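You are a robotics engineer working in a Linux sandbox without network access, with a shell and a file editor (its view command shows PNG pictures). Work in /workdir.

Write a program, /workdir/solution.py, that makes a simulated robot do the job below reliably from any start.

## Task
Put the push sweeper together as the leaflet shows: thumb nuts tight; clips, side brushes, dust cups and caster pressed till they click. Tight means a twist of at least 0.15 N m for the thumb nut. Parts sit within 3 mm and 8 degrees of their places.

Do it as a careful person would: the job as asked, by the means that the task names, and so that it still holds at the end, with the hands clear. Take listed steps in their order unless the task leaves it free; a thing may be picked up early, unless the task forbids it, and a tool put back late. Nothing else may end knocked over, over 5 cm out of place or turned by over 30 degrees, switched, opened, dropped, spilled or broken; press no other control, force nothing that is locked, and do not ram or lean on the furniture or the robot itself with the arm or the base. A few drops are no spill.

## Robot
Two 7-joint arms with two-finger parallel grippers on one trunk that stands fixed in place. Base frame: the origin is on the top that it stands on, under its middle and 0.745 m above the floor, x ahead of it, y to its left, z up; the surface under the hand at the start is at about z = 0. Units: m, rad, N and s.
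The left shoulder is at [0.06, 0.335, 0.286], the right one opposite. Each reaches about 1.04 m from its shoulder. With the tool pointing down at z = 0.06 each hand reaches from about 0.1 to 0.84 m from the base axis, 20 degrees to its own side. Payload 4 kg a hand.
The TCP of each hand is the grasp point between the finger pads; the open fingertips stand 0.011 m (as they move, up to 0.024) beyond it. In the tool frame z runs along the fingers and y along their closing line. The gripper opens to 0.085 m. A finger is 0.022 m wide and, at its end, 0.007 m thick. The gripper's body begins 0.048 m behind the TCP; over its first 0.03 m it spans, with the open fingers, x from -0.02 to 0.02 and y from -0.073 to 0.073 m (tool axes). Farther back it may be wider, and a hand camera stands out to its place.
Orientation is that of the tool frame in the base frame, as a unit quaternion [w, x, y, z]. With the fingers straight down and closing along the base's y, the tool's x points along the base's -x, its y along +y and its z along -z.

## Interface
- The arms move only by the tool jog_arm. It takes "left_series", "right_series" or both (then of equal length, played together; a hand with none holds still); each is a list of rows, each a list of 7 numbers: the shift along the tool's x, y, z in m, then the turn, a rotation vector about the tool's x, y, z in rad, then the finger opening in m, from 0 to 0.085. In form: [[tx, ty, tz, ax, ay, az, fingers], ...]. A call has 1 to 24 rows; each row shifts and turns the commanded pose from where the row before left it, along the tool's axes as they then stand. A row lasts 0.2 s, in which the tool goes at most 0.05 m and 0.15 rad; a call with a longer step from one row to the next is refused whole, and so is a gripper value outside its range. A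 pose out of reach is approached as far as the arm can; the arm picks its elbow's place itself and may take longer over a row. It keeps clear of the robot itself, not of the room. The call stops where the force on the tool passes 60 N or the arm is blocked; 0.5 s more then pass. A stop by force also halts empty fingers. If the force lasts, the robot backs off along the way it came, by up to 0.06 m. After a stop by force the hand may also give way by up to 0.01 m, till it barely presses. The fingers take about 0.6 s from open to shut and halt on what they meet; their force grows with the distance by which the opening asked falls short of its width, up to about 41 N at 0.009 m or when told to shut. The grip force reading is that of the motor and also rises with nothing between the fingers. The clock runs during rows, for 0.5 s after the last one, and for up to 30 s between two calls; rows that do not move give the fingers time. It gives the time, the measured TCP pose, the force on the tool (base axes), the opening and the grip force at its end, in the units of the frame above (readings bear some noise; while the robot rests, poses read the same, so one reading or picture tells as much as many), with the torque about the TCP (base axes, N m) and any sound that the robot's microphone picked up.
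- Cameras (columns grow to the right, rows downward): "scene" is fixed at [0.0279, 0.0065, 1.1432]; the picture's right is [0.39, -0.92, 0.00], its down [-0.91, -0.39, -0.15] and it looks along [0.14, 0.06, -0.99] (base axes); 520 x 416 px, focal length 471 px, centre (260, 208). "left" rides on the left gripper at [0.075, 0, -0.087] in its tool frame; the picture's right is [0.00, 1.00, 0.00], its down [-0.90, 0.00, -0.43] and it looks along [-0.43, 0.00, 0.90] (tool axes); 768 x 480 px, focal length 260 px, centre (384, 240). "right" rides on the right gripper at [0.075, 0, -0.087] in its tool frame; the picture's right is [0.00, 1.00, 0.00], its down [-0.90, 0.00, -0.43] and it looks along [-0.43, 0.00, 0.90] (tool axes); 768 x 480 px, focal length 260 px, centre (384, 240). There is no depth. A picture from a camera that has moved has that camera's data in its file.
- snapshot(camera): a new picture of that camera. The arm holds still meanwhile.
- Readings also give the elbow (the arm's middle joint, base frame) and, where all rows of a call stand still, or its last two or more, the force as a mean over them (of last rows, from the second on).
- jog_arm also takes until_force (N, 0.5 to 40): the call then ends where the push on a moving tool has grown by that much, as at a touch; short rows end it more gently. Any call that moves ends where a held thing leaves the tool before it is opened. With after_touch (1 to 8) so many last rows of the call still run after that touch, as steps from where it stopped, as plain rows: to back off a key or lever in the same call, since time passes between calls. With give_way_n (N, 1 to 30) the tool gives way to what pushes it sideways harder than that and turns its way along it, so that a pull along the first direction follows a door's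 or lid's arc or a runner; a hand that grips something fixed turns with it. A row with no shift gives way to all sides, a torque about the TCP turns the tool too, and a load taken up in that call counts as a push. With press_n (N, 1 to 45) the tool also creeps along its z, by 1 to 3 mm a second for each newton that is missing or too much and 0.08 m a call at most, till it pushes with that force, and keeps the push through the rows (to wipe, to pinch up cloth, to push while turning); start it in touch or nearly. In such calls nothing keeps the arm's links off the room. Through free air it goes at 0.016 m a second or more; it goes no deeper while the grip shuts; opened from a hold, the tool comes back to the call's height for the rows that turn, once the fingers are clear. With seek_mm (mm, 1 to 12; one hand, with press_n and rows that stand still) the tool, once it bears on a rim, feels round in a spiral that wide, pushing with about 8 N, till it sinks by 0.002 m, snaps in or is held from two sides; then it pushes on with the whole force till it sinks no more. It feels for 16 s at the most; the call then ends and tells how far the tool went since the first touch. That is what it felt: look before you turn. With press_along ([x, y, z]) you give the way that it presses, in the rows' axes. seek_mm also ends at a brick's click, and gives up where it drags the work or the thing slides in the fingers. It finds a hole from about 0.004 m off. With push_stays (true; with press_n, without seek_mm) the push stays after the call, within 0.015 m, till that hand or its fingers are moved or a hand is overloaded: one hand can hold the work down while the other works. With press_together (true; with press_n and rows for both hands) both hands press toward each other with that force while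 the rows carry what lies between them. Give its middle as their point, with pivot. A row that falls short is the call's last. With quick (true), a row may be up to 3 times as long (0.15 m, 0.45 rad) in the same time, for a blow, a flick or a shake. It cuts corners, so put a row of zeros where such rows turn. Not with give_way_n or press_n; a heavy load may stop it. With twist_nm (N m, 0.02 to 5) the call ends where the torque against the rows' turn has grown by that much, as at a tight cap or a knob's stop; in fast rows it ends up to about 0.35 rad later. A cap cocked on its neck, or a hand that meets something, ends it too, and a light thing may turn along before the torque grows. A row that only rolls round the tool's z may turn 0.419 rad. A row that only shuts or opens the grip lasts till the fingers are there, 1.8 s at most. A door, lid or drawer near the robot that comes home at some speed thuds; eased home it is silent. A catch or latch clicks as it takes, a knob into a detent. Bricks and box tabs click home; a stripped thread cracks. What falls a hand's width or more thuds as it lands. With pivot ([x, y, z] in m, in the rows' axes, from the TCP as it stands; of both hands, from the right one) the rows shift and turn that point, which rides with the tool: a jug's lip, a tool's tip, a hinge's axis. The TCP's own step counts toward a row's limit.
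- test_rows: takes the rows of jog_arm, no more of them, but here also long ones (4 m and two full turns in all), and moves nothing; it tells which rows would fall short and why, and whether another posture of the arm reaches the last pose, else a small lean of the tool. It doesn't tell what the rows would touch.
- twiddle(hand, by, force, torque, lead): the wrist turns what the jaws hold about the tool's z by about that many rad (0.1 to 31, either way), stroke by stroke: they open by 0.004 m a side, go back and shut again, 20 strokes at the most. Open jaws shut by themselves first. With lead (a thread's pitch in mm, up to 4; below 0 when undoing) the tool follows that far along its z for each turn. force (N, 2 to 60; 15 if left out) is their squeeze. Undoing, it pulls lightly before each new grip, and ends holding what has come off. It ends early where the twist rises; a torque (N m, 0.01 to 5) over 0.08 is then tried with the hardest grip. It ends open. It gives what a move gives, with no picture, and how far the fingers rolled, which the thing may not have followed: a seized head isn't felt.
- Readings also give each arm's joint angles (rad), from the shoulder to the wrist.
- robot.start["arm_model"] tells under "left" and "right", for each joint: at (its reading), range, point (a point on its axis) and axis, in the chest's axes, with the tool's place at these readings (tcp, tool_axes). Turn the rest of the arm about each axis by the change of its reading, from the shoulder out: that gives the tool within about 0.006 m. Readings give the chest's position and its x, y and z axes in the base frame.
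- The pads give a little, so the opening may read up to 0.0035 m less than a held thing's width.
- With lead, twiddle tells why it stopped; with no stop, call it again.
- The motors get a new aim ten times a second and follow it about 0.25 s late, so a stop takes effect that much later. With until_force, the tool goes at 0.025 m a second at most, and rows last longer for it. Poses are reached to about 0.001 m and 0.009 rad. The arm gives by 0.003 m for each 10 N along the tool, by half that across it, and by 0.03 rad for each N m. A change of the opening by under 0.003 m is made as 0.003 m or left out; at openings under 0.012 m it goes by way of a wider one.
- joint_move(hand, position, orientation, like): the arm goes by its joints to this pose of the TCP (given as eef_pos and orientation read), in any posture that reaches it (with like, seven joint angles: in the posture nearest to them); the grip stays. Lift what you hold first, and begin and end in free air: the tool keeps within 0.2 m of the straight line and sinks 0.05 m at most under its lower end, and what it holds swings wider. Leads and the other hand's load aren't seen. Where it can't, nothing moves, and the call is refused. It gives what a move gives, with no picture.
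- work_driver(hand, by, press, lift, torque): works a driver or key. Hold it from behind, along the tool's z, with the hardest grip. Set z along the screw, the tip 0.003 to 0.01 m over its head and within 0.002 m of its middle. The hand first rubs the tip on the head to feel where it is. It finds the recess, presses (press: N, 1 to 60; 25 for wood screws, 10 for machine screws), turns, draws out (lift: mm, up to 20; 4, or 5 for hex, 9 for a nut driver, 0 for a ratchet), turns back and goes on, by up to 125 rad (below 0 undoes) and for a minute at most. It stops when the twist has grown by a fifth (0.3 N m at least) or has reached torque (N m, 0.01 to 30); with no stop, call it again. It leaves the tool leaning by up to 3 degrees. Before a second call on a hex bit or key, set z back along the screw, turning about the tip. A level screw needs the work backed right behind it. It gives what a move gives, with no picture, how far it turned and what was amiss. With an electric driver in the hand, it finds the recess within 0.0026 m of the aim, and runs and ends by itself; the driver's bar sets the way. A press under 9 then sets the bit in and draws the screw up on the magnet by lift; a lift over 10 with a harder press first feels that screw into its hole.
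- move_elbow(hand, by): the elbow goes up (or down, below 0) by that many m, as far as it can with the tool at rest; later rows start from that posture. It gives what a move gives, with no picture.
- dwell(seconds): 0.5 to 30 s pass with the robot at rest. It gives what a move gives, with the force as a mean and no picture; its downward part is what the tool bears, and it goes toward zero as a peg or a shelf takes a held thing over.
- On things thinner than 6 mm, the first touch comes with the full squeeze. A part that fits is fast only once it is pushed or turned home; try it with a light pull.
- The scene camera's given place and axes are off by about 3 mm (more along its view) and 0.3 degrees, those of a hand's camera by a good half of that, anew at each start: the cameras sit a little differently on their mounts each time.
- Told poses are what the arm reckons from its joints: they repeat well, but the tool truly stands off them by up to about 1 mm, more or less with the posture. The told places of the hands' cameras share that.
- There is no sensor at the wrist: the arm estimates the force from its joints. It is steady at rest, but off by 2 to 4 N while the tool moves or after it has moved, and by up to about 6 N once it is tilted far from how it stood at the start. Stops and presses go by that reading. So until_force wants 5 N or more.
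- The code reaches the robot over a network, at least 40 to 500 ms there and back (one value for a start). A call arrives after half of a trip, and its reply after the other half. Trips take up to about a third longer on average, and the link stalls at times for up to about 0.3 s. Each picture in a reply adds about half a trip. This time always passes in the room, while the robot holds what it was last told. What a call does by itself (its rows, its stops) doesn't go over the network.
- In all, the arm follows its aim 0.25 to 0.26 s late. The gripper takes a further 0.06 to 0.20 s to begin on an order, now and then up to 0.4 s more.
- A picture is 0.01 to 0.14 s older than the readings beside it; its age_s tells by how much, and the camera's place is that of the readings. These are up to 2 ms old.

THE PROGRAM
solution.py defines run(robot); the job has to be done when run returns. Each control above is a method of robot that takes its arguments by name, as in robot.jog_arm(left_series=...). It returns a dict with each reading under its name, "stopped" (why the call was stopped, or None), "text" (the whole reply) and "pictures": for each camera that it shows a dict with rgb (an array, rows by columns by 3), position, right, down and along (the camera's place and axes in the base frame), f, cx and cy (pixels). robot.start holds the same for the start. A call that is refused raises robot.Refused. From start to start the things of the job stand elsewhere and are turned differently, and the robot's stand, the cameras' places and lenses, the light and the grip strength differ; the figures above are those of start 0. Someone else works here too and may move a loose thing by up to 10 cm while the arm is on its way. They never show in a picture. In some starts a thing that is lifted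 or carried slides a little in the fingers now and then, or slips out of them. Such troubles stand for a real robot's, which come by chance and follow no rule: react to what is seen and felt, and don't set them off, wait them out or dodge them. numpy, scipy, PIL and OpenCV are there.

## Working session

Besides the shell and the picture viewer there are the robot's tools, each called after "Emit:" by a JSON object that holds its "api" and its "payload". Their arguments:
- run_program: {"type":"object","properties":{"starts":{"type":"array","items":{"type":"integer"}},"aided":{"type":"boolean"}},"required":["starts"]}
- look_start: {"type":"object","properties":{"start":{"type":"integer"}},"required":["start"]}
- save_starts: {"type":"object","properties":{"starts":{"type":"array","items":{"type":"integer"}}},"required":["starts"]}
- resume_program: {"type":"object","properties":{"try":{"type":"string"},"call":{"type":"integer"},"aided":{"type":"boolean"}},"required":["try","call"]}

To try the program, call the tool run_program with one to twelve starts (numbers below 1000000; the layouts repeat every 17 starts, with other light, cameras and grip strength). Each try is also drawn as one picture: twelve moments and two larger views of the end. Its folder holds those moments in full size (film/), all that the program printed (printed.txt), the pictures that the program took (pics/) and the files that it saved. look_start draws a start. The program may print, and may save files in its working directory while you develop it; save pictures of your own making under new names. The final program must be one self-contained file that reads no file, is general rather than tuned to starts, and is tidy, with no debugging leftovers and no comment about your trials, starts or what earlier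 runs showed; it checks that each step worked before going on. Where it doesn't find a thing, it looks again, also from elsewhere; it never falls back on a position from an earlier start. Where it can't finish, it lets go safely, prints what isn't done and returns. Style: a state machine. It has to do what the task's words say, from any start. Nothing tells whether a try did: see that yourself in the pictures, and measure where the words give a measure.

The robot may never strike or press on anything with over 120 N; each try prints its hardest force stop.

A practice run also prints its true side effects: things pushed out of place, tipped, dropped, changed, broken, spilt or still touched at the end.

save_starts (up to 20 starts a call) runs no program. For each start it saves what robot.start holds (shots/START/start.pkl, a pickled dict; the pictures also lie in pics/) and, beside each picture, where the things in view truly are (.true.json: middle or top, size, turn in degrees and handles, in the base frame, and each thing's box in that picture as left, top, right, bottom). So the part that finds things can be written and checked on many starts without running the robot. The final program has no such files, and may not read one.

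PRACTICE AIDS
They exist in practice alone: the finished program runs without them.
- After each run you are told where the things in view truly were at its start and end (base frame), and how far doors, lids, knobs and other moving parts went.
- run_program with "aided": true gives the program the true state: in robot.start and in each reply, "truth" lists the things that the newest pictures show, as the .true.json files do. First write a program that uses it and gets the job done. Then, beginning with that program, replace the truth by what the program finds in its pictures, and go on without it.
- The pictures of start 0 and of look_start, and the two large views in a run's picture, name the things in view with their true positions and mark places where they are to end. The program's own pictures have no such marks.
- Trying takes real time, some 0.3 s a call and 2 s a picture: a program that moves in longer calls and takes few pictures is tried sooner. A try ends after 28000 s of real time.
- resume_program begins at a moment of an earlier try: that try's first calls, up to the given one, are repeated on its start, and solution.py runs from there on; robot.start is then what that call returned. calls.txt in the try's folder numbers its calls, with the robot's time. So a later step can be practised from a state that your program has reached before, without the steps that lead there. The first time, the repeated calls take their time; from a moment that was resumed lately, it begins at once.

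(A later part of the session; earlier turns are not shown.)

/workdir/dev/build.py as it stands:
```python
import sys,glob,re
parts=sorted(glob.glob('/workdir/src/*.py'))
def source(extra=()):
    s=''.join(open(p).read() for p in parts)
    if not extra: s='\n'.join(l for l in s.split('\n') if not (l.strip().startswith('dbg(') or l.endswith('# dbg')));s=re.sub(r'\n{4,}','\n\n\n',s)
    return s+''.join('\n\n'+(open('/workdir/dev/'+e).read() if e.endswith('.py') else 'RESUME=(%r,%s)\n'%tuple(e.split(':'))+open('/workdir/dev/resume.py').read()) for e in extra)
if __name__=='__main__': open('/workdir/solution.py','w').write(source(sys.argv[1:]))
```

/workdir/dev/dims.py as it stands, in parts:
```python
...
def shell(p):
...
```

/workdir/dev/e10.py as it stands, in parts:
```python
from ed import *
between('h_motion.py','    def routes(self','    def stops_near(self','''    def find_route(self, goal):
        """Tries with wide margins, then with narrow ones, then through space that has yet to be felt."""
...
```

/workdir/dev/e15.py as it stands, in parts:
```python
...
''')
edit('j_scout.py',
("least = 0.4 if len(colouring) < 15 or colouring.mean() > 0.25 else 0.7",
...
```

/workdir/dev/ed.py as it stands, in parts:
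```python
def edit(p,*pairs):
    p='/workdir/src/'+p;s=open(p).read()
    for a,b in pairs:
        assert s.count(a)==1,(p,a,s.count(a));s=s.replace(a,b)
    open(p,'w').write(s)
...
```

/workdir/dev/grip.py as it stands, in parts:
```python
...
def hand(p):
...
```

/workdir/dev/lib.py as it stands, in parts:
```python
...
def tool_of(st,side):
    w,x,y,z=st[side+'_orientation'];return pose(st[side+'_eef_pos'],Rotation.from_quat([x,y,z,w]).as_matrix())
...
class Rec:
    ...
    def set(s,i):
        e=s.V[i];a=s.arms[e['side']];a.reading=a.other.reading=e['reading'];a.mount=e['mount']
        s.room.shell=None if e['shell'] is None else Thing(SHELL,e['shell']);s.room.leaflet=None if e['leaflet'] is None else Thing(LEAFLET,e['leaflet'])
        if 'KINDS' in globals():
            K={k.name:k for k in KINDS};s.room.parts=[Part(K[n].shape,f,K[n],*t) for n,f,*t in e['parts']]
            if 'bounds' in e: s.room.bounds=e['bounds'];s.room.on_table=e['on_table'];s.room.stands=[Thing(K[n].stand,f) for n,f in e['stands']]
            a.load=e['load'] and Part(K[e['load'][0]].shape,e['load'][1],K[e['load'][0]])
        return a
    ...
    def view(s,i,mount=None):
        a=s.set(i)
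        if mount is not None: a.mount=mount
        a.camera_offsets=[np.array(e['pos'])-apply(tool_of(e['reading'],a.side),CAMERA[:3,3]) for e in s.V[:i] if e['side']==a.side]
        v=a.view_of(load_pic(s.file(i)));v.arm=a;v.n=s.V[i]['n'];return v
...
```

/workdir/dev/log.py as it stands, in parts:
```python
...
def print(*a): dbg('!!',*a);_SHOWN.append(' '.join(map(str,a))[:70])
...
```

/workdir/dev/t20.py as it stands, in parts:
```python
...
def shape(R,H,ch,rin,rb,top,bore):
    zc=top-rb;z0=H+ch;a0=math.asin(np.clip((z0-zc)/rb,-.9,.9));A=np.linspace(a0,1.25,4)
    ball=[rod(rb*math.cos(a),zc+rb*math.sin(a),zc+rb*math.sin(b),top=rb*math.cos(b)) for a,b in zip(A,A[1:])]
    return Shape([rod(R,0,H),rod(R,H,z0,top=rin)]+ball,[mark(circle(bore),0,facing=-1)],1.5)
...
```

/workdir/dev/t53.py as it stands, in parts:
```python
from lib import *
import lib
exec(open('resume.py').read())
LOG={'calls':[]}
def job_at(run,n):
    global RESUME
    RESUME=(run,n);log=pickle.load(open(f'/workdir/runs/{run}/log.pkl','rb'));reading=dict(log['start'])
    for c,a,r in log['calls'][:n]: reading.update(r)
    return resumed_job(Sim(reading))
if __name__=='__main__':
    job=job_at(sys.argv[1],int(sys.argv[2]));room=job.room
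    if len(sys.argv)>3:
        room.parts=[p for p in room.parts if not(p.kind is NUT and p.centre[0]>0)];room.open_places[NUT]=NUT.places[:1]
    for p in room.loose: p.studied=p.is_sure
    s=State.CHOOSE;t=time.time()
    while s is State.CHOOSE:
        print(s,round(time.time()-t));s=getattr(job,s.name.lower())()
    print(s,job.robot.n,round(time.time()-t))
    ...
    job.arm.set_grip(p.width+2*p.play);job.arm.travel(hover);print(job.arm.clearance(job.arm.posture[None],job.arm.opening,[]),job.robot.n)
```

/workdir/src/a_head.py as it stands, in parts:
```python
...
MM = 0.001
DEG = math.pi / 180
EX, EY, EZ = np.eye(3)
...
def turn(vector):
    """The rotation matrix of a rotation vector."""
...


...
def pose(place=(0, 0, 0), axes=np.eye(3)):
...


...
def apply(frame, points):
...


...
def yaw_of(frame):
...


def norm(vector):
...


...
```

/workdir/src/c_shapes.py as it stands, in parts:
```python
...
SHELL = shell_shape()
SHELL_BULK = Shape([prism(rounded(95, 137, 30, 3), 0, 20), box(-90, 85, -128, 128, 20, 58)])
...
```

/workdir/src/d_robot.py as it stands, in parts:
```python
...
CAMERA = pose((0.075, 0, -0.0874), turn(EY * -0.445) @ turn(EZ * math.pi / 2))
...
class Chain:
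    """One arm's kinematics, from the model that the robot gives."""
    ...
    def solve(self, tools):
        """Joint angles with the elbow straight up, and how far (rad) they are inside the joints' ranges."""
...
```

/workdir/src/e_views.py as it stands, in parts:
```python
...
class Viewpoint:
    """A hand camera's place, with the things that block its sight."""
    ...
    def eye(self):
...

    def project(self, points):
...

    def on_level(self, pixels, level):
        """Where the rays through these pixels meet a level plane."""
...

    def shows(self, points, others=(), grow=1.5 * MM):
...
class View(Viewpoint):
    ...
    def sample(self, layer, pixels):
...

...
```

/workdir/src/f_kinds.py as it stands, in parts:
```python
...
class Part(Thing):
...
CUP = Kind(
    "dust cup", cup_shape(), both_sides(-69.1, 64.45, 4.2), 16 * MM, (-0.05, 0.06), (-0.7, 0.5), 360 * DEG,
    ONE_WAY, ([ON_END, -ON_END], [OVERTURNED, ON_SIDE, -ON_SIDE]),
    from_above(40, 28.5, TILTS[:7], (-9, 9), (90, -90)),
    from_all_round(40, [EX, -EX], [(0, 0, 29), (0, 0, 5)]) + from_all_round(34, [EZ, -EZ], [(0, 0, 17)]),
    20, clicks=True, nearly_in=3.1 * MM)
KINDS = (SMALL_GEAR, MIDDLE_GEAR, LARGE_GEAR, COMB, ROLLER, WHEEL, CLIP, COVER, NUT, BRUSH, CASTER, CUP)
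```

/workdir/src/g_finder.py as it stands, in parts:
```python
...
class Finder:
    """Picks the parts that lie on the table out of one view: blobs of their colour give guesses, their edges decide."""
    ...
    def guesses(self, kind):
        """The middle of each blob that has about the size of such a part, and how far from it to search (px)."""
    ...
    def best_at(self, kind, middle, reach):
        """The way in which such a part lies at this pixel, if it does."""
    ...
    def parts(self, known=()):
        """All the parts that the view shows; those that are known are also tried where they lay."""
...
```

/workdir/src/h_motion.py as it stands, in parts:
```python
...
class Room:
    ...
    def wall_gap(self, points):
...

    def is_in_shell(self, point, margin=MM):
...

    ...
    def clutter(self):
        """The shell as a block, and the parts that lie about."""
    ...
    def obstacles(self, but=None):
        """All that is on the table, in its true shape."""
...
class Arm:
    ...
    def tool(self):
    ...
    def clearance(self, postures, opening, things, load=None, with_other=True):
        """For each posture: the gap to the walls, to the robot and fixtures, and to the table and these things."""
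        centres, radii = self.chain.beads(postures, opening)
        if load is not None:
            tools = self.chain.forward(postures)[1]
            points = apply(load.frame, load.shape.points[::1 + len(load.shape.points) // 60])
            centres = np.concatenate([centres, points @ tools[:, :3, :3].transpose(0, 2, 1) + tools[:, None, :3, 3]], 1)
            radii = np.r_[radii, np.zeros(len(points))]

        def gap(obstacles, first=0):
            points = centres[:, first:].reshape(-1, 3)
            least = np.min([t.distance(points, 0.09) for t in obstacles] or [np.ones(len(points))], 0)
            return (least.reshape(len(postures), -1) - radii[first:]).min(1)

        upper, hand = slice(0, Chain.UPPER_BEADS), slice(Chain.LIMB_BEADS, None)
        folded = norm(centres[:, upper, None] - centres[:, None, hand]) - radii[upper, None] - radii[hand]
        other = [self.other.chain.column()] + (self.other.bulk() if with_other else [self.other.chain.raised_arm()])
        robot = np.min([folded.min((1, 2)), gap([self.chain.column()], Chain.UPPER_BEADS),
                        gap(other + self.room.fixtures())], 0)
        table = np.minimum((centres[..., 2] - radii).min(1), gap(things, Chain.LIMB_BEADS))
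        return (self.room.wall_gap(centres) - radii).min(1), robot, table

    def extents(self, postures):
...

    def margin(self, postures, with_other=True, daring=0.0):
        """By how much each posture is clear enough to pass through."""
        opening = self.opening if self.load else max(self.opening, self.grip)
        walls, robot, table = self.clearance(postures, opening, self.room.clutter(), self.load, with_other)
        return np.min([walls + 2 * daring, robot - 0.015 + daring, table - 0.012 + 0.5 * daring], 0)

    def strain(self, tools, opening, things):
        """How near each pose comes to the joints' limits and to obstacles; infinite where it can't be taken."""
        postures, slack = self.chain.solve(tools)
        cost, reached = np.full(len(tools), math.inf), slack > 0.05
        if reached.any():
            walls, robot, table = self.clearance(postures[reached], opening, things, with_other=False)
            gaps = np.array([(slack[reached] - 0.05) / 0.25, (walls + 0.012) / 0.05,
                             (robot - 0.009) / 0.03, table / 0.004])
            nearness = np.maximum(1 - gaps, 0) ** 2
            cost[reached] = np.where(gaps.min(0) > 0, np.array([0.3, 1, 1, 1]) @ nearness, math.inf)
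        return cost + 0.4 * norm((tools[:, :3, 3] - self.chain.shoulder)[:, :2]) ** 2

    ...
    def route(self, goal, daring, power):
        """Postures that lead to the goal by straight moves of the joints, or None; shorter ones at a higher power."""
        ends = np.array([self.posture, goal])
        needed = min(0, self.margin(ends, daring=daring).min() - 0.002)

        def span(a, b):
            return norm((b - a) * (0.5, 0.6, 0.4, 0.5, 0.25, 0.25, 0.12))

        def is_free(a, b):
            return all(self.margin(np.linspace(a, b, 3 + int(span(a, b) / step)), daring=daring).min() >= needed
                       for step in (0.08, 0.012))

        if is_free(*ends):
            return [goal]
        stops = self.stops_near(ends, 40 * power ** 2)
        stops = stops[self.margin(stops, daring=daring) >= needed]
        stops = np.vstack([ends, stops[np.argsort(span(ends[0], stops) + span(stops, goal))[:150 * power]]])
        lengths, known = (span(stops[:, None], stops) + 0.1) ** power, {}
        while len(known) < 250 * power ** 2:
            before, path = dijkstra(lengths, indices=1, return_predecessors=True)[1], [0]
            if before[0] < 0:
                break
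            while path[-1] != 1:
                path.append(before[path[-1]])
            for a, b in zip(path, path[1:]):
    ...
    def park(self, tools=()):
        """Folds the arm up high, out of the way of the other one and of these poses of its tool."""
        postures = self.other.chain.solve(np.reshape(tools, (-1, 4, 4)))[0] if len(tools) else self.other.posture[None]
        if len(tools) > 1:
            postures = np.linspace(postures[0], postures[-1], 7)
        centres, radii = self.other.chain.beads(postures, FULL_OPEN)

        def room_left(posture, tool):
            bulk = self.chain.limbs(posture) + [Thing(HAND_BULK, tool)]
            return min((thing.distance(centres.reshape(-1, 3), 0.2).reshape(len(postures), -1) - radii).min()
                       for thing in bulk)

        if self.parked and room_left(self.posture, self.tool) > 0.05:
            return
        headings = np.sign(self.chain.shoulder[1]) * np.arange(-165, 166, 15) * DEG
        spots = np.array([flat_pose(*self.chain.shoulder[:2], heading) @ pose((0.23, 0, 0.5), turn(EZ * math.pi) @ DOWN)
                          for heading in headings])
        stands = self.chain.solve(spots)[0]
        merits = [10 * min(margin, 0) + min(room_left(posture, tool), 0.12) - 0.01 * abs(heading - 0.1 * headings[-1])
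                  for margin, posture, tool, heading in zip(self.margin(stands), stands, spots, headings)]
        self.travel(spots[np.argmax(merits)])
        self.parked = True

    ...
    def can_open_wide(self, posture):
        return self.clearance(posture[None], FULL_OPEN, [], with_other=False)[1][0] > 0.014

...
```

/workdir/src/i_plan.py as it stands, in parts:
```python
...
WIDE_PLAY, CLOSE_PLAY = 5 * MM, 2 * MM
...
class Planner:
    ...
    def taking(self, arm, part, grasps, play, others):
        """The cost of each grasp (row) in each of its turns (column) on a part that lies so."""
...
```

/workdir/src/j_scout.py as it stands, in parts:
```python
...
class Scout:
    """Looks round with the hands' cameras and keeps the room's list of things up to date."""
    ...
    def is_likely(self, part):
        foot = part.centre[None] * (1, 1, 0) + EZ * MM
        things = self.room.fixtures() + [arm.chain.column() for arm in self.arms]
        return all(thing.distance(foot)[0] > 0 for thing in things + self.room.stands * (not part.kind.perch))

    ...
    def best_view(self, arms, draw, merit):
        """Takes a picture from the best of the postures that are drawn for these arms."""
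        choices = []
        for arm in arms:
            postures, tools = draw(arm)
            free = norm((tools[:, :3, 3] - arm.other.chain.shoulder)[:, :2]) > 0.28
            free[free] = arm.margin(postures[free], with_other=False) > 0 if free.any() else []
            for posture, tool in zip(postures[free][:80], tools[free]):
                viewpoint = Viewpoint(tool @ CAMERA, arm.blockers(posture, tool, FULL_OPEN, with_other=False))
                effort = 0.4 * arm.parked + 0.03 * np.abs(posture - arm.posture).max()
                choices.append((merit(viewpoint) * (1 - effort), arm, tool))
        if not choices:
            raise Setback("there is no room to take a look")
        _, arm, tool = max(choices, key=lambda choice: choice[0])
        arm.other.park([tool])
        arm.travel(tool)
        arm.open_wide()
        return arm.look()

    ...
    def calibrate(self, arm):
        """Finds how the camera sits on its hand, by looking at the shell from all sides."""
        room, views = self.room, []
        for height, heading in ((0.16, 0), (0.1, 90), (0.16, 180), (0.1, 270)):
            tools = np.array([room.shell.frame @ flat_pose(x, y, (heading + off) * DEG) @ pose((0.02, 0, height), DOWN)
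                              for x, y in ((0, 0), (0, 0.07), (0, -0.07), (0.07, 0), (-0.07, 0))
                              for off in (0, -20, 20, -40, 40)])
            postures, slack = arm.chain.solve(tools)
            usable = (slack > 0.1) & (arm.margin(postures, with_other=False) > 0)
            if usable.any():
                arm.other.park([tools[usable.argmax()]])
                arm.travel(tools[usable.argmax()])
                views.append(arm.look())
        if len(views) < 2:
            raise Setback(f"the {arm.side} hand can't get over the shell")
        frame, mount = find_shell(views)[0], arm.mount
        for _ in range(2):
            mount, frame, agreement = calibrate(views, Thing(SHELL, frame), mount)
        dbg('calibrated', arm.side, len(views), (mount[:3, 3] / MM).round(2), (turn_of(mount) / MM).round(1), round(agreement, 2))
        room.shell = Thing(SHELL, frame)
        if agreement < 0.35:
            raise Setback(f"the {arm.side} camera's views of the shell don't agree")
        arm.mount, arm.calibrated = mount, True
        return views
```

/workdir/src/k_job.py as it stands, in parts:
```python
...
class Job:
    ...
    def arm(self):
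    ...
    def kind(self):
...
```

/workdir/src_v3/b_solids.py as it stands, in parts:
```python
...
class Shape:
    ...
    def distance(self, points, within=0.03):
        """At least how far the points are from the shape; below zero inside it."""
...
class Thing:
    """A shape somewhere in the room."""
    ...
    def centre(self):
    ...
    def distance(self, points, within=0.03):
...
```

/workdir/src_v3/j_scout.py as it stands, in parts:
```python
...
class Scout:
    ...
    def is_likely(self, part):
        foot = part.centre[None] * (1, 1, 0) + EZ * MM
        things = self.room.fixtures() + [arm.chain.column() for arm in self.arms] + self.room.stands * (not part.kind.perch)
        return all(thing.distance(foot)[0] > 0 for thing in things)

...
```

```bash
cd /workdir; cp -r src src_v4; cd dev; grep -n "clearance(\|margin(" ../src/*.py; cat ed.py; cat resume.py; cat > e1.py <<'E'
from ed import *
edit('h_motion.py',
('''        """For each posture: the gap to the walls, to the robot and fixtures, and to the table and these things."""''',
 '''        """For each posture: the gaps to the walls, to the robot and fixtures, to these things and to the table."""'''),
('''        table = np.minimum((centres[..., 2] - radii).min(1), gap(things, Chain.LIMB_BEADS))
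        return (self.room.wall_gap(centres) - radii).min(1), robot, table
''','''        walls, table = (self.room.wall_gap(centres) - radii).min(1), (centres[..., 2] - radii).min(1)
        return np.c_[walls, robot, gap(things, Chain.LIMB_BEADS), table]
'''),
('''    def margin(self, postures, with_other=True, daring=0.0):
        """By how much each posture is clear enough to pass through."""
        opening = self.opening if self.load else max(self.opening, self.grip)
        walls, robot, table = self.clearance(postures, opening, self.room.clutter(), self.load, with_other)
        return np.min([walls + 2 * daring, robot - 0.015 + daring, table - 0.012 + 0.5 * daring], 0)
''','''    def margins(self, postures, with_other=True, daring=0.0):
        """By how much each of these gaps is wide enough to pass. Anything may have been moved under a low hand."""
        opening = self.opening if self.load else max(self.opening, self.grip)
        gaps = self.clearance(postures, opening, self.room.clutter(), self.load, with_other)
        return gaps - (0, 0.015, 0.012, 0.05) + np.multiply((2, 1, 0.5, 0.5), daring)

    def has_room(self, postures):
        """Whether each posture is clear of everything but the other arm."""
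        return self.margins(postures, with_other=False).min(1) > 0
'''),
('''            walls, robot, table = self.clearance(postures[reached], opening, things, with_other=False)
            gaps = np.array([(slack[reached] - 0.05) / 0.25, (walls + 0.012) / 0.05,
                             (robot - 0.009) / 0.03, table / 0.004])
''','''            walls, robot, *below = self.clearance(postures[reached], opening, things, with_other=False).T
            gaps = np.array([(slack[reached] - 0.05) / 0.25, (walls + 0.012) / 0.05,
                             (robot - 0.009) / 0.03, np.minimum(*below) / 0.004])
'''),
('''        needed = min(0, self.margin(ends, daring=daring).min() - 0.002)
''','''        needed = np.minimum(self.margins(ends, daring=daring).min(0) - (0.002, 0.002, 0.002, 0.008), 0)
'''),
('''        def is_free(a, b):
            return all(self.margin(np.linspace(a, b, 3 + int(span(a, b) / step)), daring=daring).min() >= needed
                       for step in (0.08, 0.012))
''','''        def are_clear(postures):
            return (self.margins(postures, daring=daring) >= needed).all(1)

        def is_free(a, b):
            return all(are_clear(np.linspace(a, b, 3 + int(span(a, b) / step))).all() for step in (0.08, 0.012))
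'''),
('''        stops = stops[self.margin(stops, daring=daring) >= needed]
''','''        stops = stops[are_clear(stops)]
'''),
('''zip(self.margin(stands), stands, spots, headings)]''','''zip(self.margins(stands).min(1), stands, spots, headings)]'''),
('''with_other=False)[1][0] > 0.014''','''with_other=False)[0, 1] > 0.014'''),
)
edit('j_scout.py',
('''arm.margin(postures[free], with_other=False) > 0 if''','''arm.has_room(postures[free]) if'''),
('''(arm.margin(postures, with_other=False) > 0)''','''arm.has_room(postures)'''))
E
python e1.py; grep -n "clearance(\|margin(" ../src/*.py
```

```text
../src/h_motion.py:173:    def clearance(self, postures, opening, things, load=None, with_other=True):
../src/h_motion.py:201:    def margin(self, postures, with_other=True, daring=0.0):
../src/h_motion.py:204:        walls, robot, table = self.clearance(postures, opening, self.room.clutter(), self.load, with_other)
../src/h_motion.py:212:            walls, robot, table = self.clearance(postures[reached], opening, things, with_other=False)
../src/h_motion.py:235:        needed = min(0, self.margin(ends, daring=daring).min() - 0.002)
../src/h_motion.py:241:            return all(self.margin(np.linspace(a, b, 3 + int(span(a, b) / step)), daring=daring).min() >= needed
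../src/h_motion.py:247:        stops = stops[self.margin(stops, daring=daring) >= needed]
../src/h_motion.py:308:            dbg('REFUSED', self.side, self.posture, posture, tool[:3, 3], 'other', self.other.posture, self.clearance(np.linspace(self.posture, posture, 9), self.opening, []))
../src/h_motion.py:368:                  for margin, posture, tool, heading in zip(self.margin(stands), stands, spots, headings)]
../src/h_motion.py:432:        return self.clearance(posture[None], FULL_OPEN, [], with_other=False)[1][0] > 0.014
../src/j_scout.py:142:            free[free] = arm.margin(postures[free], with_other=False) > 0 if free.any() else []
../src/j_scout.py:247:            usable = (slack > 0.1) & (arm.margin(postures, with_other=False) > 0)
def edit(p,*pairs):
    p='/workdir/src/'+p;s=open(p).read()
    for a,b in pairs:
        assert s.count(a)==1,(p,a,s.count(a));s=s.replace(a,b)
    open(p,'w').write(s)
def between(p,a,b,new):
    p='/workdir/src/'+p;s=open(p).read();assert s.count(a)==1,(a,s.count(a));i=s.index(a);j=s.index(b,i) if b else len(s)
    open(p,'w').write(s[:i]+new+s[j:])
import json as _json
class _Rb:
    def __init__(s,robot,start): s.r=robot;s.start=start
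    def __getattr__(s,k): return getattr(s.r,k)
def resumed_job(robot):
    run_,n=RESUME;log=pickle.load(open(f'/workdir/runs/{run_}/log.pkl','rb'))
    reading=dict(log['start'])
    for c,a,r in log['calls'][:n]: reading.update(r)
    LOG['start']=log['start'];LOG['calls']+=log['calls'][:n]
    job=Job(_Rb(robot,reading));room=job.room;K={k.name:k for k in KINDS}
    e=next(e for e in log['views'] if e['n']>n)
    room.shell,room.leaflet=Thing(SHELL,e['shell']),Thing(LEAFLET,e['leaflet'])
    room.parts=[Part(K[k].shape,f,K[k],*t) for k,f,*t in e['parts']]
    room.bounds,room.on_table=e['bounds'],e['on_table'];room.stands=[Thing(K[k].stand,f) for k,f in e['stands']]
    for k in KINDS: room.open_places[k]=[p for p in k.places if not any(q.fitted and q.kind is k and norm(q.frame[:3,3]-p[:3,3])<0.005 for q in room.parts)]
    for a in job.arms:
        vs=[v for v in log['views'] if v['side']==a.side and v['n']<=e['n']]
        a.mount,a.calibrated=[v for v in log['views'] if v['side']==a.side][-1]['mount'],True
        def T(r,s=a.side): w,x,y,z=r[s+'_orientation'];return pose(r[s+'_eef_pos'],Rotation.from_quat([x,y,z,w]).as_matrix())
        a.camera_offsets=[np.array(v['pos'])-apply(T(v['reading']),CAMERA[:3,3]) for v in vs]
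        a.grip=a.opening
    job.scout.surroundings=LEAST_ROOM
    return job
def _run(robot): resumed_job(robot).run(State.CHOOSE)
../src/h_motion.py:173:    def clearance(self, postures, opening, things, load=None, with_other=True):
../src/h_motion.py:204:        gaps = self.clearance(postures, opening, self.room.clutter(), self.load, with_other)
../src/h_motion.py:216:            walls, robot, *below = self.clearance(postures[reached], opening, things, with_other=False).T
../src/h_motion.py:314:            dbg('REFUSED', self.side, self.posture, posture, tool[:3, 3], 'other', self.other.posture, self.clearance(np.linspace(self.posture, posture, 9), self.opening, []))
../src/h_motion.py:438:        return self.clearance(posture[None], FULL_OPEN, [], with_other=False)[0, 1] > 0.014
```

```bash
cd /workdir/dev; cat > t94.py <<'E'
from lib import *
tot=0;fails=0
for d in sorted(glob.glob('/workdir/runs/'+sys.argv[1])):
    r=Rec(d.split('/')[-1]);st=dict(r.log['start']);C=r.log['calls'];states=[dict(st)]
    for c,a,rep in C: st.update(rep);states.append(dict(st))
    k=0;out=[]
    while k<len(C):
        if C[k][0]!='joint_move': k+=1;continue
        s=C[k][1]['hand'];j=k
        while j<len(C) and C[j][0]=='joint_move' and C[j][1]['hand']==s: j+=1
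        nxt=[i for i,e in enumerate(r.V) if e['n']>j]
        if nxt and k>45:
            for a in r.arms.values(): a.load=None
            r.set(nxt[0]);arm=r.arms[s];arm.reading=arm.other.reading=states[k];arm.grip=arm.opening;arm.trail=[]
            goal=arm.chain.solve(tool_of(states[j],s)[None])[0][0]
            t=time.time();res=None
            for lev,(beyond, daring) in enumerate(((0, 0), (0, 0.006), (0, 0.012), (0.03, 0.012), (0.06, 0.012))):
                r.room.hoped=beyond;res=arm.route(goal,daring,1) or arm.route(goal,daring,2);r.room.hoped=0
                if res: break
            tot+=1
            if not res: fails+=1;out.append((k+1,s,'FAIL',arm.margins(np.array([arm.posture,goal])).round(3).tolist()))
            else:
                P=[arm.posture]+res;z=min(arm.clearance(np.linspace(a,b,20),arm.opening,[],arm.load)[:,3].min() for a,b in zip(P,P[1:]))
                if lev or z<0.04 or time.time()-t>3: out.append((k+1,'lev',lev,'z',round(z*1e3),'n',len(res),round(time.time()-t,1)))
        k=j
    print(d.split('/')[-1],out,flush=True)
print(tot,fails)
E
(timeout 560 python t94.py '032_*' > /tmp/a.txt 2>&1 &  timeout 560 python t94.py '030_*' > /tmp/b.txt 2>&1; wait); cat /tmp/a.txt /tmp/b.txt
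```

```text
032_start113380 []
032_start162845 []
032_start239684 []
032_start266633 []
032_start28787 [(227, 'lev', 2, 'z', 84, 'n', 7, 4.0), (264, 'lev', 2, 'z', 86, 'n', 5, 9.3), (303, 'lev', 3, 'z', 101, 'n', 5, 8.1), (345, 'lev', 3, 'z', 67, 'n', 4, 12.1), (807, 'lev', 2, 'z', 73, 'n', 5, 12.7), (1174, 'lev', 1, 'z', 90, 'n', 4, 2.2), (1205, 'lev', 1, 'z', 85, 'n', 6, 4.3), (1247, 'lev', 1, 'z', 91, 'n', 6, 4.3)]
032_start339408 []
032_start363468 []
032_start44655 []
032_start554580 [(236, 'lev', 1, 'z', 67, 'n', 5, 1.3), (273, 'lev', 1, 'z', 85, 'n', 4, 4.4), (341, 'lev', 1, 'z', 102, 'n', 3, 2.3), (377, 'lev', 1, 'z', 79, 'n', 4, 3.5), (764, 'lev', 3, 'z', 89, 'n', 4, 7.3), (860, 'lev', 2, 'z', 74, 'n', 4, 10.7)]
032_start779743 []
032_start804127 []
032_start87941 []
1072 0
030_start235687 []
030_start288331 [(283, 'lev', 0, 'z', 74, 'n', 4, 3.8)]
030_start323893 []
030_start35168 []
030_start55707 []
030_start602300 []
030_start682426 []
030_start694548 []
030_start729926 []
030_start901994 []
030_start923133 []
030_start96 []
1026 0
```

```bash
cd /workdir/dev; cat > t95.py <<'E'
from lib import *
r=Rec('032_start44655');P=np.array([0.408,-0.066,0.02])
for i,e in enumerate(r.V):
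    if e['n']>=1025:
        v=r.view(i)
        if v.shows(P[None],[],0.02)[0]:
            sc=Scout(r.room,list(r.arms.values()))
            f=Finder(v,[Thing(SHELL_BULK,r.room.shell.frame)],[CUP])
            g=[(m.round(),re) for m,re in f.guesses(CUP) if norm(v.on_level(m,0.02)-P)<0.05]
            b=[f.best_at(CUP,*x) for x in g]
            print(e['n'],round(norm(v.eye-P),2),'clear',v.sample(f.clear,v.project(P)),[(round(p.score,2),p.centre.round(3).tolist(),p.frame[2,:3].round(1).tolist(),sc.is_likely(p)) for p in b])
print([(t.centre,yaw_of(t.frame)) for t in r.room.stands])
E
python t95.py
```

```text
1072 0.26 clear True [(np.float64(0.53), [0.408, -0.067, 0.017], [0.0, -0.0, 1.0], False)]
1078 0.33 clear True [(np.float64(0.57), [0.41, -0.068, 0.017], [0.0, -0.0, 1.0], False)]
1092 0.34 clear True [(np.float64(0.75), [0.405, -0.066, 0.017], [0.0, -0.0, 1.0], False)]
1101 0.38 clear True [(np.float64(0.6), [0.406, -0.063, 0.017], [0.0, -0.0, 1.0], False)]
1148 0.31 clear True [(np.float64(0.41), [0.411, -0.061, 0.017], [0.0, -0.0, 1.0], False)]
1159 0.24 clear True [(np.float64(0.37), [0.409, -0.062, 0.017], [0.0, -0.0, 1.0], False)]
1161 0.32 clear True [(np.float64(0.68), [0.41, -0.066, 0.017], [0.0, -0.0, 1.0], False)]
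1201 0.3 clear True [(np.float64(0.53), [0.41, -0.07, 0.017], [0.0, 0.0, 1.0], False)]
1228 0.24 clear True [(np.float64(0.42), [0.419, -0.068, 0.017], [-0.0, -0.0, -1.0], False)]
1256 0.49 clear True [(np.float64(0.72), [0.408, -0.071, 0.017], [0.0, -0.0, 1.0], False)]
1272 0.28 clear True [(np.float64(0.6), [0.408, -0.068, 0.017], [0.0, 0.0, 1.0], False)]
1274 0.33 clear True [(np.float64(0.57), [0.411, -0.067, 0.017], [0.0, -0.0, 1.0], False)]
1288 0.34 clear True [(np.float64(0.88), [0.407, -0.065, 0.017], [0.0, -0.0, 1.0], False)]
[(array([ 0.43 , -0.123,  0.019]), 0.10206796238152742), (array([ 0.444, -0.281,  0.019]), 0.08353991716602492), (array([ 0.439, -0.229,  0.019]), 0.1052557191151329), (array([0.419, 0.141, 0.002]), 2.9227850705799123)]
```

```bash
cd /workdir/dev; grep -h "located.*askew" /workdir/runs/02[5-9]_*/log.txt /workdir/runs/03*/log.txt | awk '{$1="";print}' | sed 's/\[.*//' | sort | awk '{k=$2" "$3; if ($3 ~ /^0/) {k=$2; v=$3} else v=$4; a[k]=a[k]" "v} END{for(k in a) print k":"a[k]}'; cat > t96.py <<'E'
from lib import *
for d in sorted(glob.glob('/workdir/runs/'+sys.argv[1])):
    r=Rec(d.split('/')[-1]);out=[];n=0
    for i,e in list(enumerate(r.V))[::3]:
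        if not e.get('stands') or e['load']: continue
        r.set(i);a=r.arms[e['side']];vp=Viewpoint(a.tool@CAMERA,[])
        if not any(vp.shows(s.centre[None])[0] and norm(s.centre-vp.eye)<0.45 for s in r.room.stands): continue
        v=r.view(i);n+=1
        if n>14: break
        f=Finder(v,[Thing(SHELL_BULK,r.room.shell.frame)],[k for k in KINDS if not k.perch])
        for p in f.parts():
            foot=p.centre[None]*(1,1,0)+EZ*MM
            if any(s.distance(foot)[0]<=0 for s in r.room.stands): out.append(f'{p.kind.name} {p.score:.2f}')
    print(d.split('/')[-1],n,sorted(out),flush=True)
E
(timeout 500 python t96.py '032_*' > /tmp/a.txt 2>&1 &  timeout 500 python t96.py '030_*' > /tmp/b.txt 2>&1; wait); cat /tmp/a.txt /tmp/b.txt
```

```text
caster: 0.68
small gear: 0.09 0.11 0.25 0.26 0.26 0.29 0.3 0.33 0.35 0.65 0.65 0.67 0.67 0.67 0.68 0.68 0.68 0.68 0.7 0.7 0.7 0.7 0.7 0.7 0.71 0.73
dust cup: 0.25 0.25 0.28 0.39
side brush: 0.37 0.77
large gear: 0.65
cover: 0.14 0.16 0.16 0.16 0.17 0.18 0.2 0.22 0.31 0.38 0.51 0.77 0.84
032_start113380 0 []
032_start162845 15 ['clip 0.45', 'clip 0.54', 'thumb nut 0.46']
032_start239684 15 []
032_start266633 15 []
032_start28787 15 ['dust cup 0.42', 'dust cup 0.47']
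032_start339408 15 []
032_start363468 15 []
032_start44655 15 ['dust cup 0.61']
032_start554580 15 []
032_start779743 15 []
032_start804127 15 []
032_start87941 15 []
030_start235687 15 []
030_start288331 15 []
030_start323893 15 []
030_start35168 15 ['clip 0.44']
030_start55707 15 []
030_start602300 15 []
030_start682426 15 []
030_start694548 15 []
030_start729926 15 []
030_start901994 15 []
030_start923133 15 []
030_start96 15 []
```

```bash
cd /workdir; grep -H -A6 "located.* 0\.3[0-9]* .*askew\|located.* 0\.51 .*askew" runs/02[5-9]_*/log.txt runs/03*/log.txt | grep -v "CHOOSE\|SEARCH [0-9]\|notice" | cut -c6-170
```

```text
026_start90/log.txt:[212]   located small gear 0.3 [0.329 0.048 0.011] up [ 0.048 -0.581 -0.812] askew
026_start90/log.txt-[212] PLAN small gear left 8.98 staged [0.329 0.048 0.011] w 25.6 lean 16 16
026_start90/log.txt-[212] APPROACH 839.3
026_start90/log.txt-[214]   missed clip [ 0.445 -0.118  0.008] 0.0
026_start90/log.txt-[214]   seen 0 True [0. 0. 0.] [0. 0. 0.]

026_start90/log.txt:[299]   located small gear 0.33 [0.33  0.065 0.01 ] up [-0.844  0.181 -0.505] askew
026_start90/log.txt-[299] RECOVER 1155.4
026_start90/log.txt-[305]   located small gear 0.25 [0.326 0.055 0.011] up [-0.834  0.271 -0.48 ] 
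026_start90/log.txt-[305]   missed caster [0.281 0.291 0.013] 0.02

026_start90/log.txt:[313]   located small gear 0.35 [0.334 0.044 0.018] up [-0.546  0.748  0.377] askew
026_start90/log.txt-[313] PLAN small gear left 5.02 staged [0.334 0.044 0.018] w 25.6 lean 11 30
026_start90/log.txt-[313] APPROACH 1242.9
026_start90/log.txt-[315]   missed caster [ 0.43  -0.066  0.011] 0.11
026_start90/log.txt-[315]   seen 0 True [0. 0. 0.] [0. 0. 0.]

027_start87/log.txt:[731]   located cover 0.31 [0.389 0.182 0.027] up [ 0.997  0.    -0.076] askew

027_start87/log.txt:[811]   located cover 0.16 [0.385 0.301 0.064] up [-0.931  0.346  0.112] askew

027_start87/log.txt:[876]   located cover 0.16 [0.389 0.288 0.073] up [-0.932  0.333  0.145] askew

027_start87/log.txt:[973]   located cover 0.38 [0.381 0.144 0.035] up [ 0.919  0.001 -0.395] askew

028_start87/log.txt:[791]   located cover 0.51 [ 0.409 -0.017  0.021] up [ 0.813  0.001 -0.582] askew
028_start87/log.txt-[791] PLAN cover left 9.26 staged [ 0.409 -0.017  0.021] w 6.0 lean 55 48
028_start87/log.txt-[791] APPROACH 1442.2
028_start87/log.txt-[795]   seen 0 True [0. 0. 0.] [0. 0. 0.]
028_start87/log.txt-[795] GRASP 1468.0

029_start106/log.txt:[248]   located large gear 0.65 [ 0.354 -0.197  0.027] up [-0.307 -0.645  0.7  ] askew
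029_start106/log.txt-[248] PLAN large gear right 2.23 staged [ 0.354 -0.197  0.027] w 14.0 lean 31 15
029_start106/log.txt-[248] APPROACH 632.3
029_start106/log.txt-[250]   seen 0 True [0. 0. 0.] [0. 0. 0.]
029_start106/log.txt-[250] GRASP 649.3

030_start682426/log.txt:[1024]   located side brush 0.37 [ 0.206 -0.14   0.019] up [0.145 0.348 0.926] askew
030_start682426/log.txt-[1024] PLAN side brush left 2.66 staged [ 0.206 -0.14   0.019] w 27.8 lean 17 15
030_start682426/log.txt-[1024] APPROACH 1969.0
030_start682426/log.txt-[1026]   seen 0 True [0. 0. 0.] [0. 0. 0.]
030_start682426/log.txt-[1026] GRASP 2005.0

032_start44655/log.txt:[1122]   located dust cup 0.39 [0.373 0.144 0.026] up [-0.553  0.012 -0.833] askew
032_start44655/log.txt-[1128]   located dust cup 0.74 [0.217 0.422 0.017] up [-0.001  0.006  1.   ] 
032_start44655/log.txt-[1128] PLAN dust cup left 2.49 staged [0.217 0.422 0.017] w 40.0 lean 20 20
032_start44655/log.txt-[1128] APPROACH 2142.1
```

```bash
cd /workdir; awk '{n=substr($1,2,length($1)-2)+0} n>=80 && n<=130' runs/032_start113380/log.txt | cut -c1-190; cat src/b_solids.py | sed -n 60,170p
```

```text
[85]   width 13.9 missed [-0.09 -0.05  0.74] [-0.1 -0.2 -0.3] [ 0.8 -0.4  2.3]
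[86] ALIGN 269.8
[89] !! ALIGN: the small gear has slipped out
[89] RECOVER 283.0
[93]   missed caster [ 0.396 -0.027  0.011] 0.06
[93]   notice ['side br0.88', 'middle 0.79', 'large g0.78', 'cover0.83', 'thumb n0.84', 'clip0.40^']
[93] CHOOSE 287.2
[93] SEARCH 287.2
[102]   located small gear 0.7 [0.261 0.186 0.015] up [-0.25  -0.87  -0.425] askew
[102] CHOOSE 319.2
[102] !! CHOOSE: no grasp on the small gear can be reached
[102] RECOVER 319.2
[102] CHOOSE 319.2
[110]   located small gear 0.71 [0.261 0.185 0.014] up [-0.236 -0.872 -0.428] askew
[110] CHOOSE 357.8
[110] !! CHOOSE: no grasp on the small gear can be reached
[110] RECOVER 357.8
[110] CHOOSE 357.8
[116]   located small gear 0.68 [0.261 0.186 0.015] up [-0.872 -0.23  -0.431] askew
[116] CHOOSE 390.9
[116] !! CHOOSE: no grasp on the small gear can be reached
[116] RECOVER 390.9
[116] CHOOSE 390.9
[122]   located small gear 0.7 [0.262 0.186 0.015] up [ 0.632 -0.638 -0.44 ] askew
[122] CHOOSE 424.7
[122] !! CHOOSE: no grasp on the small gear can be reached
[122] RECOVER 424.7
[122] CHOOSE 424.7
[128]   located small gear 0.7 [0.262 0.186 0.015] up [-0.626  0.644 -0.44 ] askew
[128] CHOOSE 457.1
[128] !! CHOOSE: no grasp on the small gear can be reached
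[128] RECOVER 457.1
[128] CHOOSE 457.1
def box(x0, x1, y0, y1, z0, z1):
    return prism(rectangle(x0, x1, y0, y1), z0, z1)


def rod(radius, low, high, x=0.0, y=0.0, axis=2, top=None, sides=24):
    return prism(circle(radius, x, y, sides), low, high, axis,
                 None if top is None else circle(top, x, y, sides))


def mark(outline, level, axis=2, facing=1):
    """The edges of a hole or of a print on a flat face."""
    corners = np.insert(np.asarray(outline, float), axis, level, 1) * MM
    normal = np.eye(3)[axis] * facing
    return [(a, b, normal, normal) for a, b in zip(corners, np.roll(corners, -1, 0))]


class Shape:
    """Solids and marks; with a spacing, points are strung along the edges that a picture may show."""

    def __init__(self, solids, marks=(), spacing=None, centre=None):
        self.solids = solids
        self.corners = np.vstack([s.corners for s in solids])
        self.low, self.high = self.corners.min(0), self.corners.max(0)
        self.centre = (self.low + self.high) / 2 if centre is None else np.multiply(centre, MM)
        self.radius = norm(self.corners - self.centre).max()
        self.normals = np.vstack([s.normals for s in solids]).astype(np.float32)
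        self.offsets = np.concatenate([s.offsets for s in solids]).astype(np.float32)
        self.first_face = np.cumsum([0] + [len(s.offsets) for s in solids[:-1]])
        if spacing:
            self.string_points(marks, spacing * MM)

    def string_points(self, marks, spacing):
        lines = np.array([e for s in self.solids for e in s.edges()] + [e for m in marks for e in m])
        counts = np.maximum(1, np.round(norm(lines[:, 1] - lines[:, 0]) / spacing)).astype(int)
        share = np.concatenate([(np.arange(n) + 0.5) / n for n in counts])[:, None]
        a, b, one, other = np.moveaxis(np.repeat(lines, counts, 0), 1, 0)
        points = a + (b - a) * share
        facing = np.sum(one * other, 1)
        beyond = [self.distance(points + 0.15 * MM * way) < 0
                  for way in (one - other, other - one, one + other)]
        is_mark = facing > 0.9999
        keep = is_mark | np.where(facing > 0.9, ~beyond[2], np.sum(beyond, 0) % 2 == 0)
        self.points, self.tangents = points[keep], unit(b - a)[keep]
        self.lengths = (norm(b - a) / np.repeat(counts, counts))[keep]
        self.one, self.other = one[keep], other[keep]
        self.sharp = (is_mark | (facing < 0.9))[keep]

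    def distance(self, points, within=0.03):
        """At least how far the points are from the shape; below zero inside it."""
        result = np.maximum(self.low - points, points - self.high).max(1)
        near = np.flatnonzero(result < within)
        if len(near):
            beyond = points[near].astype(np.float32) @ self.normals.T - self.offsets
            result[near] = np.maximum(result[near], np.maximum.reduceat(beyond, self.first_face, 1).min(1))
        return result

    def hides(self, eye, points, grow=-0.05 * MM):
        """Which of the points lie behind the shape, seen from the eye (all in its own frame)."""
        rays = points - eye
        lengths = norm(rays)
        nearest = np.clip(rays @ (self.centre - eye) / lengths ** 2, 0, 1)
        near = np.flatnonzero(norm(eye + rays * nearest[:, None] - self.centre) < self.radius + 2 * abs(grow))
        gap = (self.offsets + grow - self.normals @ eye).astype(np.float32)
        result = np.zeros(len(points), bool)
        for chunk in np.array_split(near, 1 + len(near) * len(gap) // 500000) if len(near) else ():
            rate = rays[chunk].astype(np.float32) @ self.normals.T
            rate[np.abs(rate) < 1e-9] = 1e-9
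            meet = gap / rate
            enters = np.maximum.reduceat(np.where(rate < 0, meet, 0), self.first_face, 1)
            leaves = np.minimum.reduceat(np.where(rate > 0, meet, 2), self.first_face, 1)
            result[chunk] = ((enters < leaves) & (enters < 1 - 0.3 * MM / lengths[chunk, None])).any(1)
        return result

    def in_sight(self, eye):
        """The numbers of the edge points that the eye (in the shape's frame) can see."""
        to_eye = eye - self.points
        one, other = np.sum(to_eye * self.one, 1) > 0, np.sum(to_eye * self.other, 1) > 0
        chosen = np.flatnonzero((one != other) | (self.sharp & one))
        return chosen[~self.hides(eye, self.points[chosen])]


@dataclass(eq=False)
class Thing:
    """A shape somewhere in the room."""
    shape: Shape
    frame: np.ndarray

    @property
    def centre(self):
        return apply(self.frame, self.shape.centre)

    @property
    def corners(self):
        return apply(self.frame, self.shape.corners)

    def at(self, frame):
        return replace(self, frame=frame)

    def distance(self, points, within=0.03):
        return self.shape.distance(apply(inverse(self.frame), points), within)

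    def hides(self, eye, points, grow):
        back = inverse(self.frame)
        return self.shape.hides(apply(back, eye), apply(back, points), grow)
```

```bash
cd /workdir/dev; python - <<'E'
from ed import *
edit('j_scout.py',
('''        return all(thing.distance(foot)[0] > 0 for thing in things + self.room.stands * (not part.kind.perch))''',
 '''        return all(thing.distance(foot)[0] > 0 for thing in things)'''))
E
cat > drop.py <<'E'
from t53 import *
def stage(kind,second):
    "things in the shell frame when this kind is being fitted"
    parts=[]
    for k in KINDS:
        for j,p in enumerate(k.places):
            if KINDS.index(k)<KINDS.index(kind) or k is kind and second and j==0 and len(k.places)>1: parts.append(Part(k.shape,p,k,fitted=True))
    return parts
def drop(kind,parts,rng):
    env=[Thing(SHELL,np.eye(4))]+parts
    place=kind.places[-1][:3,3]
    while True:
        xy=place[:2]+rng.normal(0,0.035,2) if rng.random()<0.6 else rng.uniform((-0.09,-0.13),(0.09,0.13))
        if abs(xy[0])<0.09 and abs(xy[1])<0.13: break
    R=Rotation.random(random_state=rng).as_matrix() if rng.random()<0.75 else turn(rng.normal(0,0.25,3))@turn(EZ*rng.uniform(0,6.3))
    c=np.r_[xy,0.062+kind.shape.radius];S=kind.shape;P=S.points[::1+len(S.points)//350]-S.centre
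    P=np.vstack([P,S.corners-S.centre]) if len(S.corners)<300 else P
    E=np.vstack([apply(t.frame,t.shape.points) for t in env])
    sol=[(t.frame,s) for t in env for s in t.shape.solids];lo=np.array([apply(f,s.corners).min(0) for f,s in sol]);hi=np.array([apply(f,s.corners).max(0) for f,s in sol])
    def local(c):
        idx=np.flatnonzero(norm(np.maximum(np.maximum(lo-c,c-hi),0))<S.radius+0.008)
        N=[sol[i][1].normals@sol[i][0][:3,:3].T for i in idx];O=[sol[i][1].offsets+n@sol[i][0][:3,3] for i,n in zip(idx,N)]
        return (np.vstack(N).astype('f'),np.concatenate(O).astype('f'),np.cumsum([0]+[len(o) for o in O[:-1]])) if len(idx) else None,E[norm(E-c)<S.radius+0.008],c.copy()
    L=local(c)
    def ok(R,c):
        p=(P@R.T+c).astype('f')
        if p[:,2].min()<0: return False
        if L[0] and np.maximum.reduceat(p@L[0][0].T-L[0][1],L[0][2],1).min()<-1e-4: return False
        return not len(L[1]) or S.distance((L[1]-c)@R+S.centre,0).min()>-1e-4
    while ok(R,c-EZ*MM):
        c=c-EZ*MM
        if norm(c-L[2])>0.005: L=local(c)
    for it in range(2600):
        s=MM*rng.choice([0.2,0.5,1.0]);T=0.12*MM*max(1-it/1500,0)
        w=rng.normal(0,s/S.radius*1.3,3);d=rng.normal(0,s,3)*(1,1,0.4)
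        if d[2]>T*rng.exponential(): continue
        if ok(turn(w)@R,c+d):
            R,c=turn(w)@R,c+d
            if norm(c-L[2])>0.005: L=local(c)
    return pose(c-R@S.centre,R)
if __name__=='__main__':
    out={}
    for name in sys.argv[2:]:
        kind=globals()[name];rng=np.random.default_rng(1);t=time.time();res=[]
        for n in range(int(sys.argv[1])):
            res.append((n%2,drop(kind,stage(kind,n%2),rng)))
        pickle.dump(res,open(f'/workdir/dev/drops_{name}.pkl','wb'));print(name,round(time.time()-t),np.round(sorted(apply(f,kind.shape.centre)[2]*1e3 for _,f in res))[::4],flush=True)
E
export OMP_NUM_THREADS=1 OPENBLAS_NUM_THREADS=1
(timeout 570 python drop.py 60 SMALL_GEAR LARGE_GEAR CLIP CASTER WHEEL > /tmp/a.txt 2>&1 &  timeout 570 python drop.py 60 MIDDLE_GEAR NUT COMB BRUSH CUP > /tmp/b.txt 2>&1; wait); cat /tmp/a.txt /tmp/b.txt
```

```text
SMALL_GEAR 14 [11. 14. 14. 14. 14. 14. 15. 15. 15. 15. 15. 15. 15. 15. 15.]
LARGE_GEAR 28 [17. 17. 17. 17. 17. 17. 19. 21. 23. 23. 23. 25. 26. 29. 31.]
CLIP 28 [ 8. 12. 12. 13. 15. 16. 17. 18. 21. 21. 25. 31. 33. 36. 50.]
CASTER 16 [11. 11. 16. 16. 16. 16. 16. 16. 16. 16. 17. 17. 21. 28. 49.]
WHEEL 34 [14. 18. 18. 19. 20. 22. 24. 25. 26. 27. 30. 30. 39. 42. 44.]
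MIDDLE_GEAR 20 [10. 14. 14. 14. 14. 14. 16. 16. 16. 16. 16. 16. 16. 17. 21.]
NUT 10 [ 8.  8.  8. 12. 12. 13. 17. 24. 41. 45. 45. 45. 45. 45. 45.]
COMB 59 [ 5.  9.  9. 12. 15. 16. 19. 21. 23. 23. 26. 31. 32. 34. 42.]
BRUSH 60 [ 8.  8. 11. 18. 21. 23. 29. 31. 34. 39. 43. 45. 45. 45. 47.]
CUP 27 [17. 20. 27. 29. 30. 34. 35. 37. 45. 46. 48. 61. 64. 67. 72.]
```

```bash
cd /workdir/dev; cat > t97.py <<'E'
from drop import *
RUNS=['032_start113380','032_start162845','032_start239684','032_start339408','032_start363468','032_start779743']
JOBS=[job_at(r,46) for r in RUNS]
def scene(kind,n,second,frame):
    job=JOBS[(n//2)%len(JOBS)];room=job.room
    if not hasattr(job,'all'): job.all=list(room.loose)
    room.parts=stage(kind,second)+[p for p in job.all if KINDS.index(p.kind)>KINDS.index(kind)]
    part=Part(kind.shape,room.shell.frame@frame,kind,score=0.7,evidence=0.5,studied=True,askew=True);room.parts.append(part)
    return job,part
def takeable(job,part):
    for j,(play,grasps) in enumerate(itertools.product(PLAYS,(part.kind.pinches,))):
        for arm in job.arms:
            if np.isfinite(job.planner.taking(arm,part,grasps,play,job.room.obstacles(part))).any(): return j
    return None
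PLAYS=(WIDE_PLAY,CLOSE_PLAY)
if __name__=='__main__':
  for name in sys.argv[1:]:
    kind=globals()[name];t=time.time();res=[]
    for n,(second,frame) in enumerate(pickle.load(open(f'drops_{name}.pkl','rb'))):
        job,part=scene(kind,n,second,frame)
        if not job.room.is_in_shell(part.centre): continue
        res.append((n,takeable(job,part),round(part.lean/DEG)))
    print(name,len(res),'wide',sum(r[1]==0 for r in res),'close',sum(r[1]==1 for r in res),'none',[(r[0],r[2]) for r in res if r[1] is None],round(time.time()-t),flush=True)
E
export OMP_NUM_THREADS=1 OPENBLAS_NUM_THREADS=1
(timeout 570 python t97.py SMALL_GEAR LARGE_GEAR CLIP CASTER WHEEL > /tmp/a.txt 2>&1 &  timeout 570 python t97.py MIDDLE_GEAR NUT COMB BRUSH CUP > /tmp/b.txt 2>&1; wait); cat /tmp/a.txt /tmp/b.txt
```

```text
SMALL_GEAR 59 wide 42 close 3 none [(10, 118), (12, 118), (13, 119), (15, 119), (16, 118), (20, 118), (24, 118), (34, 118), (39, 119), (45, 118), (46, 118), (48, 118), (51, 118), (58, 118)] 56
LARGE_GEAR 59 wide 53 close 0 none [(10, 120), (13, 91), (33, 91), (38, 120), (39, 91), (49, 120)] 99
CLIP 55 wide 24 close 3 none [(1, 175), (2, 180), (3, 180), (4, 173), (6, 0), (7, 90), (12, 88), (15, 87), (16, 0), (17, 90), (19, 102), (21, 90), (29, 89), (31, 94), (34, 31), (35, 90), (36, 90), (39, 0), (40, 7), (43, 82), (44, 162), (46, 72), (47, 0), (48, 65), (49, 90), (51, 90), (53, 17), (58, 50)] 30
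CASTER 52 wide 25 close 2 none [(1, 139), (3, 139), (7, 90), (8, 175), (9, 90), (13, 90), (19, 162), (20, 135), (22, 90), (25, 97), (26, 172), (27, 90), (28, 90), (29, 139), (36, 139), (37, 90), (38, 140), (39, 90), (42, 139), (44, 140), (45, 90), (51, 139), (53, 0), (56, 90), (59, 90)] 68
WHEEL 55 wide 48 close 0 none [(18, 50), (20, 60), (31, 48), (33, 47), (37, 47), (50, 53), (52, 38)] 187
MIDDLE_GEAR 59 wide 53 close 0 none [(1, 125), (13, 125), (20, 125), (34, 0), (46, 125), (58, 125)] 62
NUT 47 wide 32 close 1 none [(1, 58), (2, 89), (3, 180), (6, 0), (19, 91), (23, 79), (25, 180), (28, 180), (34, 90), (36, 3), (37, 90), (45, 90), (50, 0), (56, 0)] 88
COMB 54 wide 38 close 0 none [(3, 131), (4, 130), (9, 124), (19, 89), (20, 133), (22, 124), (26, 116), (28, 131), (34, 46), (40, 90), (42, 98), (44, 112), (52, 137), (56, 105), (57, 38), (59, 91)] 15
BRUSH 43 wide 39 close 3 none [(26, 132)] 129
CUP 46 wide 30 close 0 none [(0, 53), (9, 123), (13, 55), (18, 51), (20, 162), (21, 71), (22, 136), (25, 35), (27, 10), (29, 99), (33, 11), (38, 45), (41, 54), (44, 170), (49, 180), (54, 7)] 16
```

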